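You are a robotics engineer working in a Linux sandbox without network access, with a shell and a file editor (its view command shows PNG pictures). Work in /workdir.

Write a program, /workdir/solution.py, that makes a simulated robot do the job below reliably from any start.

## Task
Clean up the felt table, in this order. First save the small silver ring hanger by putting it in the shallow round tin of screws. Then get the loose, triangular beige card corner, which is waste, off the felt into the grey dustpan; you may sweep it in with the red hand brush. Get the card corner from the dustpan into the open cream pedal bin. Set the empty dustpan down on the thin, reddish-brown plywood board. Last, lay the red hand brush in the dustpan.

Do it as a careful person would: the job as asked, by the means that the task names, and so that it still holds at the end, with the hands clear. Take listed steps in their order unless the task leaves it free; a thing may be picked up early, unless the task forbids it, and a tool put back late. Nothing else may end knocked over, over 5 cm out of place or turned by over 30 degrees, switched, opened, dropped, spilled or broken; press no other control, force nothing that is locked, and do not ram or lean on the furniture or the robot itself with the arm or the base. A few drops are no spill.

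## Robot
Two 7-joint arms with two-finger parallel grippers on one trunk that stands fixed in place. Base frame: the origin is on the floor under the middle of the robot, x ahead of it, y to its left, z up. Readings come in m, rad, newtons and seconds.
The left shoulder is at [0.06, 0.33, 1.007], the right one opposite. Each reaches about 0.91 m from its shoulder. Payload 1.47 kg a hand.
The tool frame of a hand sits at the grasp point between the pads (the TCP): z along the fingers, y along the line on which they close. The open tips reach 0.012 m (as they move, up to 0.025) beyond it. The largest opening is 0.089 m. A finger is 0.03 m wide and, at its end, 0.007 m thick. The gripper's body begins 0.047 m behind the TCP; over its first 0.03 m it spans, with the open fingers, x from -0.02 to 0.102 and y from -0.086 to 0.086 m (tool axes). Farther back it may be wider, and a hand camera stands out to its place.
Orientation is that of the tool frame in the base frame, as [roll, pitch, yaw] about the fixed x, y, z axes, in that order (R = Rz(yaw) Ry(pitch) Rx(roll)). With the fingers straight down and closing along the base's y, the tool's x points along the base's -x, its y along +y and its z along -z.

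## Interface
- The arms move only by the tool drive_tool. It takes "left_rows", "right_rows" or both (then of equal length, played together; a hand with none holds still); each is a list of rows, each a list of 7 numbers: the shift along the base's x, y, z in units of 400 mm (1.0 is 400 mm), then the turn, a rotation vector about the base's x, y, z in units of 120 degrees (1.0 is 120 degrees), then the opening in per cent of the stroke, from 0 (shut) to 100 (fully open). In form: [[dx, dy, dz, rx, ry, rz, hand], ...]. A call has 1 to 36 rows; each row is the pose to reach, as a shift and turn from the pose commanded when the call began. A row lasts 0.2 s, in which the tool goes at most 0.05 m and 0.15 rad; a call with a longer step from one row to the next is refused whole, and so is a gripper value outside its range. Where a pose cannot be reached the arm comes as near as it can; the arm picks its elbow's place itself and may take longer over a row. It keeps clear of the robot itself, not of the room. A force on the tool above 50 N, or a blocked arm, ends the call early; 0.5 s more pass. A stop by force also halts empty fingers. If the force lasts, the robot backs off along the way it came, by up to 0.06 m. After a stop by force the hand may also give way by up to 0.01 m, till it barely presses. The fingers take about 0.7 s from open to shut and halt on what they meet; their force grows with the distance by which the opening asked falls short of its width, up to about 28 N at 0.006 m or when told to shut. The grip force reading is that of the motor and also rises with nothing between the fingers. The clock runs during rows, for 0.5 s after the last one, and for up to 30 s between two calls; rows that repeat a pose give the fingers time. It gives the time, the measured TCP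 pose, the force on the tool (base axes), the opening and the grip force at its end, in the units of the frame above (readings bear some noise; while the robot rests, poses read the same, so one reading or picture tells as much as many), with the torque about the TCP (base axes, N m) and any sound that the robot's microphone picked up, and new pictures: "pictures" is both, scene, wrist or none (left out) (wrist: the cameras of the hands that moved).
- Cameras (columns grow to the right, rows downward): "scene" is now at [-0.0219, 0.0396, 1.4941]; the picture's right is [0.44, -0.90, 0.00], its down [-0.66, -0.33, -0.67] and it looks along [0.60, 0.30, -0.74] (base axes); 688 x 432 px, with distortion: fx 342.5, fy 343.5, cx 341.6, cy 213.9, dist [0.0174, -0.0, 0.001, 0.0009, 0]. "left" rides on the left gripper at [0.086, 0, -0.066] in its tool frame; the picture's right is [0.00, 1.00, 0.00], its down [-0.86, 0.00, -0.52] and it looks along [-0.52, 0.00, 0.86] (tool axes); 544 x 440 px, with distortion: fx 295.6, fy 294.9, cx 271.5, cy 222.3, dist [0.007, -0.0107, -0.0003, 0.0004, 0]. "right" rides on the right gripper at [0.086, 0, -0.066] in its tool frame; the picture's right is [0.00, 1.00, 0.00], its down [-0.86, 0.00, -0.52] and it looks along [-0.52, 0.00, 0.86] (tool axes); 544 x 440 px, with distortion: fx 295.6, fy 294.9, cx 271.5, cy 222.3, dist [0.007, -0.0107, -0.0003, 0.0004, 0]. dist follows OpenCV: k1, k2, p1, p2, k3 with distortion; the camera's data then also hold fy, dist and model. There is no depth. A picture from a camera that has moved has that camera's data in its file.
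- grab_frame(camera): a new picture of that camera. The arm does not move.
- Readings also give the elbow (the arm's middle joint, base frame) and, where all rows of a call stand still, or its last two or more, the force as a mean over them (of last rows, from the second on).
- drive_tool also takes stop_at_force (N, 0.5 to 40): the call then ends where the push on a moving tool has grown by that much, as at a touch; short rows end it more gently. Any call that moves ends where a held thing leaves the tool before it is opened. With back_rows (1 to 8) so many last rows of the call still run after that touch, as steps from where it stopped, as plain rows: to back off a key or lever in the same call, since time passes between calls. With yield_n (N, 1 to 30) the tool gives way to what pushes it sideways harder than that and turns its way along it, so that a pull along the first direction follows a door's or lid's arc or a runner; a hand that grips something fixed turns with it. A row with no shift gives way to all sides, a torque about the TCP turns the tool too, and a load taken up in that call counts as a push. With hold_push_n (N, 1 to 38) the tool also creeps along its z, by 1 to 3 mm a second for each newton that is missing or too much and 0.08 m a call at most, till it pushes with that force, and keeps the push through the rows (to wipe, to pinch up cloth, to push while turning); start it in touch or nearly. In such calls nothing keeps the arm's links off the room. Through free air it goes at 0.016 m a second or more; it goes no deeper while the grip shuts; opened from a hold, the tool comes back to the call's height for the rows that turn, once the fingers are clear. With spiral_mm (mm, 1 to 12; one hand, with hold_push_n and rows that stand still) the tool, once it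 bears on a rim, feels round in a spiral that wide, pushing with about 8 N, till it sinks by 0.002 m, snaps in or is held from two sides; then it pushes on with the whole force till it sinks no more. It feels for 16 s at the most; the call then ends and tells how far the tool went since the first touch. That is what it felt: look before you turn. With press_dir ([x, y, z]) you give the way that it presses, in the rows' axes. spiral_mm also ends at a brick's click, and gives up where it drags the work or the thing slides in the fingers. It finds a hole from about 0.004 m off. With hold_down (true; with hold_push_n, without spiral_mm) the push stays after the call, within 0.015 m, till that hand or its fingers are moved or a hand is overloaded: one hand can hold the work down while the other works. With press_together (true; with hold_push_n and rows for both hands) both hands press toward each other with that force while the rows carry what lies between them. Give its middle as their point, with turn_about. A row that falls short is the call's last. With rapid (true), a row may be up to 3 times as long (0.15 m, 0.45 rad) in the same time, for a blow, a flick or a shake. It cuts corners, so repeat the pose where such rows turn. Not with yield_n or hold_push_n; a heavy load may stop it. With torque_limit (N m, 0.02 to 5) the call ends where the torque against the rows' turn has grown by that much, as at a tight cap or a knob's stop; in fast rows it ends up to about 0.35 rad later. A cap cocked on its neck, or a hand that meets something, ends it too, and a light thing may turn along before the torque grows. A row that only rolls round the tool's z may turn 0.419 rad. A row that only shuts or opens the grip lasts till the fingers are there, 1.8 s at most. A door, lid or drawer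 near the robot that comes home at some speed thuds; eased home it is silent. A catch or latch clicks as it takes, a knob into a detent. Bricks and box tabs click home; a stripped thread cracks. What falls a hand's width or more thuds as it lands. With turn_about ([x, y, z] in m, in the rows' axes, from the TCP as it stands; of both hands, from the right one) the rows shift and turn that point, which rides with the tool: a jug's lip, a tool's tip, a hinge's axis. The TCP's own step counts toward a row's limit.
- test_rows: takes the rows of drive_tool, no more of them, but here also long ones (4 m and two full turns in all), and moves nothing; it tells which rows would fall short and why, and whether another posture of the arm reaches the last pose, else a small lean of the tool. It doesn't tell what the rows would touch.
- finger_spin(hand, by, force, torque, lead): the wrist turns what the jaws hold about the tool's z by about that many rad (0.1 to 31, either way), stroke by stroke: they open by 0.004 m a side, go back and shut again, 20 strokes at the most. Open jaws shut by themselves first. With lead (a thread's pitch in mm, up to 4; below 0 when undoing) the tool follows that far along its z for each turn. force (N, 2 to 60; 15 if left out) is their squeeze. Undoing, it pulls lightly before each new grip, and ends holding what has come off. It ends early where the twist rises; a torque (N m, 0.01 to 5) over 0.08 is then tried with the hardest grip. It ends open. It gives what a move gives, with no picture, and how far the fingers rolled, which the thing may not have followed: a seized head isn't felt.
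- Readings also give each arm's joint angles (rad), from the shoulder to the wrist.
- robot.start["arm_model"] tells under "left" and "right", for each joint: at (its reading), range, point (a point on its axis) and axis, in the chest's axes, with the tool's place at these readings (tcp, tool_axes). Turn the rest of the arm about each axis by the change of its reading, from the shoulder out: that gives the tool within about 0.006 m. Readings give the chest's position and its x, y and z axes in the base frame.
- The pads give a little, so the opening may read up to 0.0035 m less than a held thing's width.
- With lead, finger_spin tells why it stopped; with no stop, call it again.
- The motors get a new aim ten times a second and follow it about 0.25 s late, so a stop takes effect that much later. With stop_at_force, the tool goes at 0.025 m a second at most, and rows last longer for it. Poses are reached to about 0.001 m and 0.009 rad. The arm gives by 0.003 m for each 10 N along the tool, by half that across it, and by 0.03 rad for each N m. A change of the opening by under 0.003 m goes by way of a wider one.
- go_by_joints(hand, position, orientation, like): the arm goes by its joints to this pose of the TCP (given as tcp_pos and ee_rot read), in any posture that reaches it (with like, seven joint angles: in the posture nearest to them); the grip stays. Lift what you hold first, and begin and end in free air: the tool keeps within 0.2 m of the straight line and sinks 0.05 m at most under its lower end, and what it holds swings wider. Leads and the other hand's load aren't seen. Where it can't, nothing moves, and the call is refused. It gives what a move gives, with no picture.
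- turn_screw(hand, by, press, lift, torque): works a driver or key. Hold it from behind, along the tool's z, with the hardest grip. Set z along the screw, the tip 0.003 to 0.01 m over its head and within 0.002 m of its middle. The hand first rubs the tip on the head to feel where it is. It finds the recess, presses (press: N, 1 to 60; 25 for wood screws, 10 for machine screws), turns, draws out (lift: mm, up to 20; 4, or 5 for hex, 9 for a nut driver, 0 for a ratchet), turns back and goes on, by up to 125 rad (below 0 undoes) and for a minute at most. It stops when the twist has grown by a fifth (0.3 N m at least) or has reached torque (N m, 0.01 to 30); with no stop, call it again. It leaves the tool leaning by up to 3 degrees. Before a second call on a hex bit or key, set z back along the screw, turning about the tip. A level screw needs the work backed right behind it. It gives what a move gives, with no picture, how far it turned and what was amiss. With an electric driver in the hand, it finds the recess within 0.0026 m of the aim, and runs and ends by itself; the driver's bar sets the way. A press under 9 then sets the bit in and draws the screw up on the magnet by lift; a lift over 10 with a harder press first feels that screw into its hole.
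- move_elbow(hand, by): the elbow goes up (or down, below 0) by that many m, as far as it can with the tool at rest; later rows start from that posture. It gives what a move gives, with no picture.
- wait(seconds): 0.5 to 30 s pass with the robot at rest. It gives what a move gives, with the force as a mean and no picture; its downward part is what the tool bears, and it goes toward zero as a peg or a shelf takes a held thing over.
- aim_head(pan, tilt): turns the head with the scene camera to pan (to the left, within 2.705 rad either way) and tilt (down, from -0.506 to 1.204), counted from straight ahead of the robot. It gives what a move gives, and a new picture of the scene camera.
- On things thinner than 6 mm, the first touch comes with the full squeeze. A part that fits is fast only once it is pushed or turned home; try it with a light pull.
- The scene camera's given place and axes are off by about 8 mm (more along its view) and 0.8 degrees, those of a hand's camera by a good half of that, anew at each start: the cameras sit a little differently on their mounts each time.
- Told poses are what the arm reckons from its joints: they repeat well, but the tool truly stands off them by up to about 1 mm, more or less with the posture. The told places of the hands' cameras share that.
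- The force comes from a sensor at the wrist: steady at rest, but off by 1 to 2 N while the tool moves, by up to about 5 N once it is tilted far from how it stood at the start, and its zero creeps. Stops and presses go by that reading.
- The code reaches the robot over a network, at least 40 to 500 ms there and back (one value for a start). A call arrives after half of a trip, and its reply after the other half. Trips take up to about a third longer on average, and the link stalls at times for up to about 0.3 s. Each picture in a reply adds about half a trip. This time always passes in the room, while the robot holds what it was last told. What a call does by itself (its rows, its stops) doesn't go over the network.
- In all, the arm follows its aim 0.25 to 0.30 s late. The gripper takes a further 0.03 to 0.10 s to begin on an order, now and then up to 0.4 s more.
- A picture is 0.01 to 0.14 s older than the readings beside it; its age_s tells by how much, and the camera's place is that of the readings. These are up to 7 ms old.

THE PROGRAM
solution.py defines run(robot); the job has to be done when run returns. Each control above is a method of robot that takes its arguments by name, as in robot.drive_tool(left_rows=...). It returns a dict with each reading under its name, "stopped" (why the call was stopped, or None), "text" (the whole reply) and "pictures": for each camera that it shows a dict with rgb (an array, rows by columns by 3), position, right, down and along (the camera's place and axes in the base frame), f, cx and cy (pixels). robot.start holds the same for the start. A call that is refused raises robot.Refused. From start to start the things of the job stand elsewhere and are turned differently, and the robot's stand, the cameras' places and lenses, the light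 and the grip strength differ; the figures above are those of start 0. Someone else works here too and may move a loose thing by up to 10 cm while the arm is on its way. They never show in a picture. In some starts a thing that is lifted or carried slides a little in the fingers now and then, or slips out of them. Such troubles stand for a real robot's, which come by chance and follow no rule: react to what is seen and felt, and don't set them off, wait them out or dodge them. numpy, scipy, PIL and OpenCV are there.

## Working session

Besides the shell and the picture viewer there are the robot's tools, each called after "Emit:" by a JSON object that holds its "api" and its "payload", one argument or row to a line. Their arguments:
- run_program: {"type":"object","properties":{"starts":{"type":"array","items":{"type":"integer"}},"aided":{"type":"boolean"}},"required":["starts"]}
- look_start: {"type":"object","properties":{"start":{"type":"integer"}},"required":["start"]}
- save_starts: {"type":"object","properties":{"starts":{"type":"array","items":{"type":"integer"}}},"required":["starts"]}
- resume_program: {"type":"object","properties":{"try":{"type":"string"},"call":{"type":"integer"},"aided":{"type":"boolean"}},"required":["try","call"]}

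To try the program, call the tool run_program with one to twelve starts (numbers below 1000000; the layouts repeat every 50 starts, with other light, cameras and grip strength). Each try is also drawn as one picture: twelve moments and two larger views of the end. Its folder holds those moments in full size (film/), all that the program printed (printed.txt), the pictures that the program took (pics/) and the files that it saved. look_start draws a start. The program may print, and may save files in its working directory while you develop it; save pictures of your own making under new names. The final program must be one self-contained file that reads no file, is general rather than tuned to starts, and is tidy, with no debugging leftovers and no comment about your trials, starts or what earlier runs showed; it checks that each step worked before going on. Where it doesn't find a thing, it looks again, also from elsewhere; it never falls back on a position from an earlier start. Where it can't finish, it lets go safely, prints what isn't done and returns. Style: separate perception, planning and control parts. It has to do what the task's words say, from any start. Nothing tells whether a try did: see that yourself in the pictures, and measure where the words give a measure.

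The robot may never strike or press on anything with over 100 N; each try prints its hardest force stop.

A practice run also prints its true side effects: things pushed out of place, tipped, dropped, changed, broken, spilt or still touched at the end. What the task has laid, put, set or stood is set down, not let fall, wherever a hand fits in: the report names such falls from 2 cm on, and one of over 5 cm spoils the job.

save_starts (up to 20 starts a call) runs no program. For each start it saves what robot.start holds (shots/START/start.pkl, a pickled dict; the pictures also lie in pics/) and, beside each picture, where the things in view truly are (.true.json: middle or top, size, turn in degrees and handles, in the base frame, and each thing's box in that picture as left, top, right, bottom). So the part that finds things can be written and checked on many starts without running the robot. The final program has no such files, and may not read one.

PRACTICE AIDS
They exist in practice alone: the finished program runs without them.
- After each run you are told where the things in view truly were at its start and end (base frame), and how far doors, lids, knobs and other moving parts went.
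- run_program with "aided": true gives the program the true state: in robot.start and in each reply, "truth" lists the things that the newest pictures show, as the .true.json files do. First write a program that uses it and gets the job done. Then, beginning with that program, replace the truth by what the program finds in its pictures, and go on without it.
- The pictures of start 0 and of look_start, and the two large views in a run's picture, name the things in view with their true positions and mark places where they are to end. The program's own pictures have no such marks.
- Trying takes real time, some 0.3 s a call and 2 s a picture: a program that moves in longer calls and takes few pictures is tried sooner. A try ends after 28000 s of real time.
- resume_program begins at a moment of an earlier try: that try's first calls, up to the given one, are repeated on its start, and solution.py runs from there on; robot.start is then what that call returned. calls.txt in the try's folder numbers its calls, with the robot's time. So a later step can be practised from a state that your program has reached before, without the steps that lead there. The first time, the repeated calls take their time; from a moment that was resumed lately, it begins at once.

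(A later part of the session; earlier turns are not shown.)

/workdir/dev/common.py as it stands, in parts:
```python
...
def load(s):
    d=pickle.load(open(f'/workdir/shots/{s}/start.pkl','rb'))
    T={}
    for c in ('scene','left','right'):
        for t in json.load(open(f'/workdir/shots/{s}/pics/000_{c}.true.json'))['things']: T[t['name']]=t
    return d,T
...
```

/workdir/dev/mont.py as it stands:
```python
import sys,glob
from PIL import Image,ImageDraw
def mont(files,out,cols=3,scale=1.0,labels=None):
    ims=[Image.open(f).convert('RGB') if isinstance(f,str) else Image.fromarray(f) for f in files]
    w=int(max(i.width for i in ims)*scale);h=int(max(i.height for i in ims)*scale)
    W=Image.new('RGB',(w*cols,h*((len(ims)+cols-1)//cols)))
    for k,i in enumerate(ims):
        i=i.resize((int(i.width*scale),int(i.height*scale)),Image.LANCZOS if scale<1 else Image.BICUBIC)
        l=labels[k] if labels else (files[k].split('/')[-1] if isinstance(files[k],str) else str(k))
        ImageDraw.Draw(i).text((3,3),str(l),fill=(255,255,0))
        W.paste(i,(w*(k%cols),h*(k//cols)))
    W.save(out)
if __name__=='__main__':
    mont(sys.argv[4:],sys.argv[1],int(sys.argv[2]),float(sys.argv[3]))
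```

```bash
cd /workdir; cat dev/summ2.py; python3 dev/summ2.py; cat dev/col0.py; cat dev/x0.py; cat shots/1/pics/000_scene.true.json
```

```text
import sys; sys.path.insert(0,'dev')
from common import *
for s in starts():
    d,T=load(s)
    def f(n):
        t=T.get(n)
        return '(%5.2f %5.2f %4d)'%(t['centre'][0],t['centre'][1],t['yaw']) if t else '(      ----      )'
    print('%2d'%s,'pan',f('dustpan'),'card',f('card corner'),'tin',f('screw tin')[:12]+')','bin',f('pedal bin'),'brush',f('hand brush'),'board',f('plywood backing board'), 'h',f('picture hanger'))
 0 pan ( 0.57  0.09  -90) card ( 0.41 -0.18 -137) tin ( 0.67 -0.22) bin ( 0.53  0.45  156) brush ( 0.96  0.55  154) board ( 0.90  0.15  -90) h ( 0.69  0.18    0)
 1 pan ( 0.37  0.29  -90) card ( 0.43 -0.12  -42) tin ( 0.47  0.00) bin ( 0.33  0.67 -108) brush ( 0.82  0.65   -7) board ( 0.70  0.35  -90) h ( 0.49  0.38    0)
 2 pan ( 0.37  0.19  -90) card ( 0.40 -0.04  -11) tin ( 0.47 -0.15) bin ( 0.34  0.51    0) brush ( 0.81  0.66 -167) board ( 0.74  0.36  106) h ( 0.49  0.28    0)
 3 pan ( 0.37  0.29  -90) card ( 0.41  0.02   85) tin ( 0.53  0.00) bin ( 0.33  0.65  -97) brush ( 0.90  0.65 -162) board ( 0.86  0.39    0) h ( 0.49  0.38    0)
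 4 pan ( 0.37  0.19  -90) card ( 0.36 -0.36  -99) tin ( 0.56 -0.03) bin ( 0.35  0.58 -102) brush ( 0.69  0.55  -10) board ( 0.78  0.27   -6) h ( 0.49  0.28    0)
 5 pan ( 0.37  0.19  -90) card ( 0.27 -0.18 -147) tin ( 0.56 -0.08) bin ( 0.32  0.58 -172) brush ( 0.58  0.58  117) board ( 0.70  0.25  -90) h ( 0.49  0.28    0)
 6 pan ( 0.37  0.19  -90) card ( 0.35 -0.06    1) tin ( 0.47 -0.05) bin ( 0.31  0.54 -114) brush ( 0.60  0.58  -57) board ( 0.70  0.25  -90) h ( 0.49  0.28    0)
 7 pan ( 0.37  0.24  -90) card ( 0.33 -0.11   40) tin ( 0.54 -0.08) bin ( 0.35  0.61  168) brush ( 0.69  0.64  -42) board ( 0.73  0.28 -174) h ( 0.49  0.33    0)
 8 pan ( 0.42  0.14  -90) card ( 0.39 -0.26  -59) tin ( 0.52 -0.11) bin ( 0.36  0.49  -97) brush ( 0.69  0.65    3) board ( 0.82  0.29  112) h ( 0.54  0.23    0)
 9 pan ( 0.40 -0.55 -135) card ( 0.22 -0.78   97) tin ( 0.31 -0.90) bin ( 0.57 -0.25  144) brush (      ----      ) board ( 0.73 -0.80  130) h ( 0.55 -0.57  -45)
10 pan ( 0.37  0.19  -90) card ( 0.23 -0.11  127) tin ( 0.44 -0.18) bin ( 0.34  0.57  161) brush ( 0.89  0.59 -111) board ( 0.70  0.25  -90) h ( 0.49  0.28    0)
11 pan ( 0.37  0.24  -90) card ( 0.30 -0.01  136) tin ( 0.54 -0.04) bin ( 0.36  0.64   -9) brush ( 0.78  0.62  -34) board ( 0.70  0.30  -90) h ( 0.49  0.33    0)
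12 pan ( 0.37  0.24  -90) card ( 0.37 -0.14   28) tin ( 0.55 -0.03) bin ( 0.32  0.58  -73) brush ( 0.72  0.61    2) board ( 0.70  0.30  -90) h ( 0.49  0.33    0)
13 pan ( 0.37  0.19  -90) card ( 0.30 -0.04  -38) tin ( 0.56 -0.14) bin ( 0.34  0.51    0) brush ( 0.63  0.49   -6) board ( 0.76  0.26   15) h ( 0.49  0.28    0)
14 pan ( 0.37  0.39  -90) card ( 0.40 -0.09  -57) tin ( 0.44  0.10) bin ( 0.34  0.73 -172) brush ( 0.82  0.85 -155) board ( 0.77  0.51 -106) h ( 0.49  0.48    0)
15 pan ( 0.57  0.09  -90) card ( 0.59 -0.41  -73) tin ( 0.71 -0.23) bin ( 0.51  0.47  167) brush ( 0.81  0.48 -139) board ( 0.90  0.15  -90) h ( 0.69  0.18    0)
16 pan ( 0.37  0.19  -90) card ( 0.41 -0.14   14) tin ( 0.51 -0.14) bin ( 0.40  0.56   78) brush ( 0.82  0.59  -57) board ( 0.70  0.25  -90) h ( 0.49  0.28    0)
17 pan ( 0.37  0.24  -90) card ( 0.28 -0.12    3) tin ( 0.45 -0.06) bin ( 0.37  0.60  165) brush ( 0.93  0.65  157) board ( 0.74  0.34    7) h ( 0.49  0.33    0)
18 pan ( 0.37  0.39  -90) card ( 0.23  0.11 -175) tin ( 0.54  0.09) bin ( 0.32  0.74   82) brush (      ----      ) board ( 0.70  0.45  -90) h ( 0.49  0.48    0)
19 pan ( 0.42  0.24  -90) card ( 0.29 -0.04 -149) tin ( 0.50 -0.00) bin ( 0.32  0.63   87) brush ( 0.68  0.53  179) board ( 0.75  0.30  -90) h ( 0.54  0.33    0)
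20 pan ( 0.37  0.19  -90) card ( 0.37 -0.23  -81) tin ( 0.54 -0.06) bin ( 0.28  0.57   87) brush ( 0.67  0.55 -167) board ( 0.70  0.25  -90) h ( 0.49  0.28    0)
21 pan ( 0.37  0.14  -90) card ( 0.24 -0.15 -143) tin ( 0.48 -0.11) bin ( 0.38  0.50   -5) brush ( 0.75  0.49   25) board ( 0.70  0.20  -90) h ( 0.49  0.23    0)
22 pan ( 0.37  0.19  -90) card ( 0.42 -0.30  -59) tin ( 0.50 -0.10) bin ( 0.36  0.57   89) brush ( 0.79  0.56   43) board ( 0.76  0.24 -173) h ( 0.49  0.28    0)
23 pan ( 0.37  0.29  -90) card ( 0.34 -0.12  -98) tin ( 0.47  0.04) bin ( 0.28  0.66 -168) brush ( 0.80  0.69  -69) board ( 0.70  0.35  -90) h ( 0.49  0.38    0)
24 pan ( 0.42  0.24  -90) card ( 0.40 -0.23  179) tin ( 0.55 -0.11) bin ( 0.32  0.60   91) brush ( 0.67  0.60 -151) board ( 0.75  0.30  -90) h ( 0.54  0.33    0)
25 pan ( 0.37  0.19  -90) card ( 0.28 -0.23    7) tin ( 0.55 -0.16) bin ( 0.28  0.53   91) brush ( 0.68  0.58  137) board ( 0.70  0.25  -90) h ( 0.49  0.28    0)
26 pan ( 0.37  0.29  -90) card ( 0.38 -0.16  -48) tin ( 0.48 -0.03) bin ( 0.39  0.67 -102) brush ( 0.77  0.73  -23) board ( 0.79  0.43  -12) h ( 0.49  0.38    0)
27 pan ( 0.37  0.39  -90) card ( 0.21 -0.15 -161) tin ( 0.48  0.07) bin ( 0.37  0.77  106) brush ( 0.69  0.84  -24) board ( 0.70  0.45  -90) h ( 0.49  0.48    0)
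28 pan ( 0.37  0.24  -90) card ( 0.23  0.01 -104) tin ( 0.50 -0.11) bin ( 0.33  0.62   83) brush ( 0.67  0.59  172) board ( 0.72  0.31  -79) h ( 0.49  0.33    0)
29 pan ( 0.37  0.19  -90) card ( 0.34 -0.22 -113) tin ( 0.47 -0.08) bin ( 0.36  0.58  -86) brush ( 0.66  0.59  -45) board ( 0.70  0.25  -90) h ( 0.49  0.28    0)
30 pan ( 0.37  0.24  -90) card ( 0.23 -0.01 -177) tin ( 0.56 -0.02) bin ( 0.28  0.60 -100) brush ( 0.63  0.55    3) board ( 0.77  0.34 -180) h ( 0.49  0.33    0)
31 pan ( 0.37  0.29  -90) card ( 0.25 -0.15  100) tin ( 0.56 -0.03) bin ( 0.34  0.61    0) brush (      ----      ) board ( 0.88  0.46   -3) h ( 0.49  0.38    0)
32 pan ( 0.37  0.19  -90) card ( 0.42 -0.04  -28) tin ( 0.54 -0.15) bin ( 0.30  0.51   -2) brush ( 0.91  0.60  160) board ( 0.76  0.29   78) h ( 0.49  0.28    0)
33 pan ( 0.37  0.29  -90) card ( 0.40 -0.22   44) tin ( 0.48  0.01) bin ( 0.31  0.67  -26) brush ( 0.80  0.66  -23) board ( 0.70  0.35  -90) h ( 0.49  0.38    0)
34 pan ( 0.37  0.14  -90) card ( 0.27 -0.34 -100) tin ( 0.57 -0.13) bin ( 0.33  0.54 -100) brush ( 0.75  0.52   -6) board ( 0.77  0.22  -11) h ( 0.49  0.23    0)
35 pan ( 0.37  0.29  -90) card ( 0.43 -0.12  -95) tin ( 0.56  0.14) bin ( 0.39  0.66   31) brush ( 0.87  0.69  -68) board ( 0.87  0.39   -2) h ( 0.49  0.38    0)
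36 pan ( 0.37  0.19  -90) card ( 0.28 -0.29 -170) tin ( 0.53 -0.10) bin ( 0.34  0.59    8) brush ( 0.70  0.60   -2) board ( 0.70  0.25  -90) h ( 0.49  0.28    0)
37 pan ( 0.42  0.34  -90) card ( 0.28  0.08   21) tin ( 0.53  0.02) bin ( 0.33  0.69   94) brush ( 0.71  0.75   18) board ( 0.82  0.43  170) h ( 0.54  0.43    0)
38 pan ( 0.42  0.24  -90) card ( 0.27 -0.24   93) tin ( 0.55 -0.04) bin ( 0.43  0.59   62) brush ( 0.97  0.62  180) board ( 0.75  0.30  -90) h ( 0.54  0.33    0)
39 pan ( 0.37  0.14  -90) card ( 0.37 -0.32  -83) tin ( 0.51 -0.16) bin ( 0.33  0.52  -86) brush ( 0.77  0.47  -11) board ( 0.73  0.24  178) h ( 0.49  0.23    0)
SPH=[
 [(0,0,-0.06,0.066),(0,0.01,0,0.06),(0,-0.03,0,0.058)],
 [(0,-0.083,0,0.058),(0,-0.088,0.055,0.052),(0,-0.083,0.11,0.056),(0,-0.04,0.11,0.053),(0,0,0.11,0.054),(0,0,0.16,0.052)],
 [(-0.0525,0,-0.09,0.051),(-0.048,0,-0.045,0.053),(-0.025,-0.01,-0.01,0.06),(0,-0.02,0,0.053),(0,0.025,0,0.05)],
 [(0,0.073,0,0.051),(-0.038,0.076,0.048,0.047),(-0.0775,0.068,0.095,0.051),(-0.0775,0.03,0.1,0.05),(-0.0775,0,0.1,0.048),(-0.0775,0,0.145,0.048)],
 [(0,0,-0.16,0.047),(0,0.012,-0.12,0.044),(0,0.045,-0.085,0.04),(0,0.056,-0.045,0.039),(0,0.053,0,0.047)],
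 [(0,0.01,0,0.046),(0,-0.02,0,0.045),(-0.04,-0.005,0.005,0.049),(-0.08,0,0,0.048),(-0.076,0,0.045,0.045),(-0.076,0,0.085,0.043)],
 [(0,0,-0.125,0.052),(0,0.022,-0.095,0.047),(0,-0.022,-0.095,0.047),(0,0.025,-0.065,0.03),(0,-0.025,-0.065,0.03),(0.092,0,-0.078,0.034),(0.06,0,-0.11,0.02),(-0.038,0,-0.1,0.028),
  (0,0.064,-0.062,0.025),(0,-0.064,-0.062,0.025),(0,0.05,-0.03,0.018),(0,-0.05,-0.03,0.018),(0,0.048,-0.002,0.016),(0,-0.048,-0.002,0.016)]]
def spheres(h,Q):
    m=np.array([1,1 if h=='left' else -1,1]);P=[];Rr=[]
    for (o,R),s in zip(frames(h,Q),SPH):
        s=np.array(s);P.append(o[...,None,:]+np.einsum('...ij,kj->...ki',R,s[:,:3]*m));Rr.append(s[:,3])
    return np.concatenate(P,-2),np.concatenate(Rr)
class Room:
    def __init__(s,T,shift):
        s.bin=np.array(T['pedal bin']['centre'][:2]);y=np.radians(T['pedal bin']['yaw']);s.n=np.array([-np.sin(y),np.cos(y),0])
        s.lid=np.array([*s.bin,1.274])+0.148*s.n;s.wall=0.85+shift
    def dist(s,P):
        r=np.hypot(P[...,0]-s.bin[0],P[...,1]-s.bin[1]);z=P[...,2]
        t=np.clip((z-0.8)/0.345,0,1);db=np.hypot(r-(0.103+0.017*t),z-(0.8+0.345*t))-0.006
        d=P-s.lid;a=d@s.n;rho=np.sqrt(np.maximum((d*d).sum(-1)-a*a,0));dl=np.hypot(np.maximum(rho-0.128,0),a)-0.014
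        dm=np.hypot(np.hypot(P[...,0]+0.1,P[...,1]),np.maximum(z-1.55,0))-np.where(z>1.35,0.14,0.05)
        return np.minimum.reduce([db,dl,z-0.8,s.wall-P[...,1],dm])
    def clear(s,h,Q):
        P,r=spheres(h,Q);return (s.dist(P)-r)[...,3:].min(-1)
def seg_ok(room,h,a,b,m):
    n=int(np.abs(b-a).max()/0.03)+2;return room.clear(h,a+np.linspace(0,1,n)[:,None]*(b-a)).min()>m
def plan(room,h,a,b,m=0.015):
    if seg_ok(room,h,a,b,m): return [b]
    rng=np.random.default_rng(0);best=None
    V=(a+b)/2+rng.normal(size=(1500,7))*[0.7,0.5,0.7,0.5,0.4,0.5,0.2];V=V[(room.clear(h,V)>0.04)&(V>LIM[:,0]+.2).all(1)&(V<LIM[:,1]-.2).all(1)]
    for v in V[np.argsort(np.abs(V-a).sum(1)+np.abs(V-b).sum(1))][:400]:
        if seg_ok(room,h,a,v,m) and seg_ok(room,h,v,b,m): return [v,b]
    return None
import pickle,time
DOWN=np.diag([-1.,1,-1])
class X:
    def __init__(s,robot,T,shift):
        s.robot=robot;s.r=robot.start;s.room=Room(T,shift);s.log=[];s.op={'left':100,'right':100}
    def q(s,h): return np.array(s.r[h+'_joint angles'])
    def pose(s,h): return np.array(s.r[h+'_tcp_pos']),mat(s.r[h+'_ee_rot'])
    def goq(s,h,g):
        p,R=fk(h,g)
        try: s.r=s.robot.go_by_joints(hand=h,position=list(p),orientation=rpy(R),like=list(g))
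        except s.robot.Refused as e: print('refused',np.round(p,2),e,flush=True);return False
        if s.r['stopped'] or np.abs(s.q(h)-g).max()>0.2: print('goq',s.r['stopped'],np.round(s.q(h)-g,2),flush=True)
        return True
    def go(s,h,p,R,w=0):
        Q=ik(h,np.array(p),R);Q=Q[((Q>LIM[:,0]+.15)&(Q<LIM[:,1]-.15)).all(1)]
        if not len(Q): print('no ik');return False
        c=s.room.clear(h,Q);k=np.argmin(np.abs(Q-s.q(h)).sum(1)*0.02-np.minimum(c,0.05)*5-0.3*frames(h,Q)[2][0][:,2]+w*frames(h,Q)[2][0][:,1])
        if c[k]<0.01: print('collides',c[k]);return False
        path=plan(s.room,h,s.q(h),Q[k],min(0.015,s.room.clear(h,s.q(h))-0.003,c[k]-0.003))
        if path is None: print('no path');return False
        return all(s.goq(h,g) for g in path)
    def shot(s,cam,tag):
        r=s.robot.grab_frame(camera=cam);r['tag']=tag;s.log.append(r);pickle.dump(s.log,open('log.pkl','wb'))
    def look(s,h,t,dist,elev,az,tag,yaw=None):
        t=np.array(t);e=t-dist*np.array([np.cos(elev)*np.cos(az),np.cos(elev)*np.sin(az),-np.sin(elev)])
        if s.go(h,*look_pose(t,e,az if yaw is None else yaw)): s.shot(h,tag)
    def rel(s,h,d=(0,0,0),w=(0,0,0),op=None,n=None,say='',**kw):
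        d=np.array(d,float);w=np.array(w,float)
        if op is not None: s.op[h]=op
        n=n or int(max(np.linalg.norm(d)/0.03,np.linalg.norm(w)/0.12))+1
        rows=[[*(d*k/n/0.4),*(w*k/n/np.radians(120)),s.op[h]] for k in range(1,n+1)]
        s.r=s.robot.drive_tool(**{h+'_rows':rows},pictures='none',**kw);r=s.r
        print(say,r['time'],r['stopped'],'p',r[h+'_tcp_pos'],'q',r[h+'_joint angles'],'E',r[h+'_elbow'],'F',r[h+'_wrist_force'],'M',r[h+'_moment'],'w',r[h+'_gripper_width'],r[h+'_gripper_force'],flush=True)
{"time_s": 0.0, "things": [{"name": "picture hanger", "centre": [0.489, 0.38, 0.807], "size": [0.033, 0.017, 0.016], "yaw": 0.0, "tilt": 2, "foot_top_z": [0.798, 0.815], "box": [358, 220, 366, 228]}, {"name": "screw tin", "centre": [0.467, 0.003, 0.807], "size": [0.084, 0.081, 0.014], "yaw": -64.0, "tilt": 0, "foot_top_z": [0.8, 0.814], "box": [451, 278, 484, 308]}, {"name": "card corner", "centre": [0.43, -0.116, 0.813], "size": [0.054, 0.054, 0.027], "yaw": -42.0, "tilt": 0, "foot_top_z": [0.8, 0.827], "box": [491, 320, 529, 346]}, {"name": "dustpan", "centre": [0.37, 0.288, 0.832], "size": [0.343, 0.245, 0.064], "yaw": -90.0, "tilt": 0, "foot_top_z": [0.8, 0.864], "handles": [[0.37, 0.407, 0.849]], "box": [320, 221, 432, 329]}, {"name": "pedal bin", "centre": [0.332, 0.667, 0.972], "size": [0.25, 0.25, 0.345], "yaw": -108.0, "tilt": 0, "foot_top_z": [0.8, 1.145], "box": [200, 99, 307, 238]}, {"name": "plywood backing board", "centre": [0.7, 0.35, 0.802], "size": [0.39, 0.29, 0.004], "yaw": -90.0, "tilt": 0, "foot_top_z": [0.8, 0.804], "box": [338, 159, 466, 246]}, {"name": "hand brush", "centre": [0.822, 0.647, 0.839], "size": [0.284, 0.036, 0.078], "yaw": -7.0, "tilt": 0, "foot_top_z": [0.8, 0.878], "handles": [[0.738, 0.657, 0.863]], "box": [334,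 129, 382, 154]}]}
```

View /workdir/start0/pics/000_scene.png

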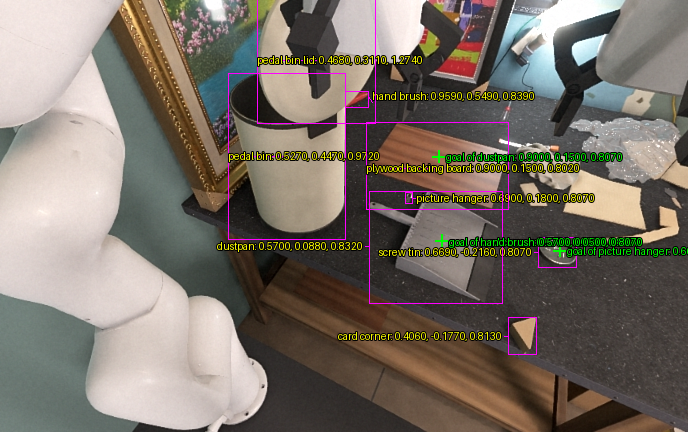

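```bash
cd /workdir; ls runs/004_start1/pics runs/008_start13/pics; python3 - <<'E'
import sys,pickle; sys.path.insert(0,'dev')
from mont import mont
L=pickle.load(open('runs/004_start1/log.pkl','rb'))
print([r.get('tag') for r in L])
ims=[list(r['pictures'].values())[0]['rgb'] for r in L]
mont(ims,'view/a.png',4,0.75,[r.get('tag') for r in L])
L=pickle.load(open('runs/008_start13/log.pkl','rb'))
print([r.get('tag') for r in L])
ims=[list(r['pictures'].values())[0]['rgb'] for r in L]
mont(ims[-6:],'view/b.png',3,0.9,[r.get('tag') for r in L][-6:])
E
```

```text
runs/004_start1/pics:
000_left.json
000_left.png
000_right.json
000_right.png
000_scene.json
000_scene.png
002_right.json
002_right.png
004_right.json
004_right.png
007_right.json
007_right.png
010_right.json
010_right.png
012_right.json
012_right.png
015_right.json
015_right.png
016_scene.json
016_scene.png
019_left.json
019_left.png
022_left.json
022_left.png
024_left.json
024_left.png
027_left.json
027_left.png
029_left.json
029_left.png
032_left.json
032_left.png
033_scene.json
033_scene.png

runs/008_start13/pics:
000_left.json
000_left.png
000_right.json
000_right.png
000_scene.json
000_scene.png
024_left.json
024_left.png
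028_left.json
028_left.png
029_right.json
029_right.png
031_left.json
031_left.png
032_right.json
032_right.png
035_left.json
035_left.png
036_right.json
036_right.png
039_left.json
039_left.png
043_left.json
043_left.png
045_left.json
045_left.png
047_left.json
047_left.png
049_scene.json
049_scene.png
['card', 'card', 'card', 'card', 'tin', 'tin', 'scene', 'pan', 'pan', 'pan', 'hg', 'hg', 'hg', 'scene']
['side', 'front0', 'own0', 'front40', 'own40', 'front100', 'own100', 'side', 'br', 'br', 'br', 's']
```

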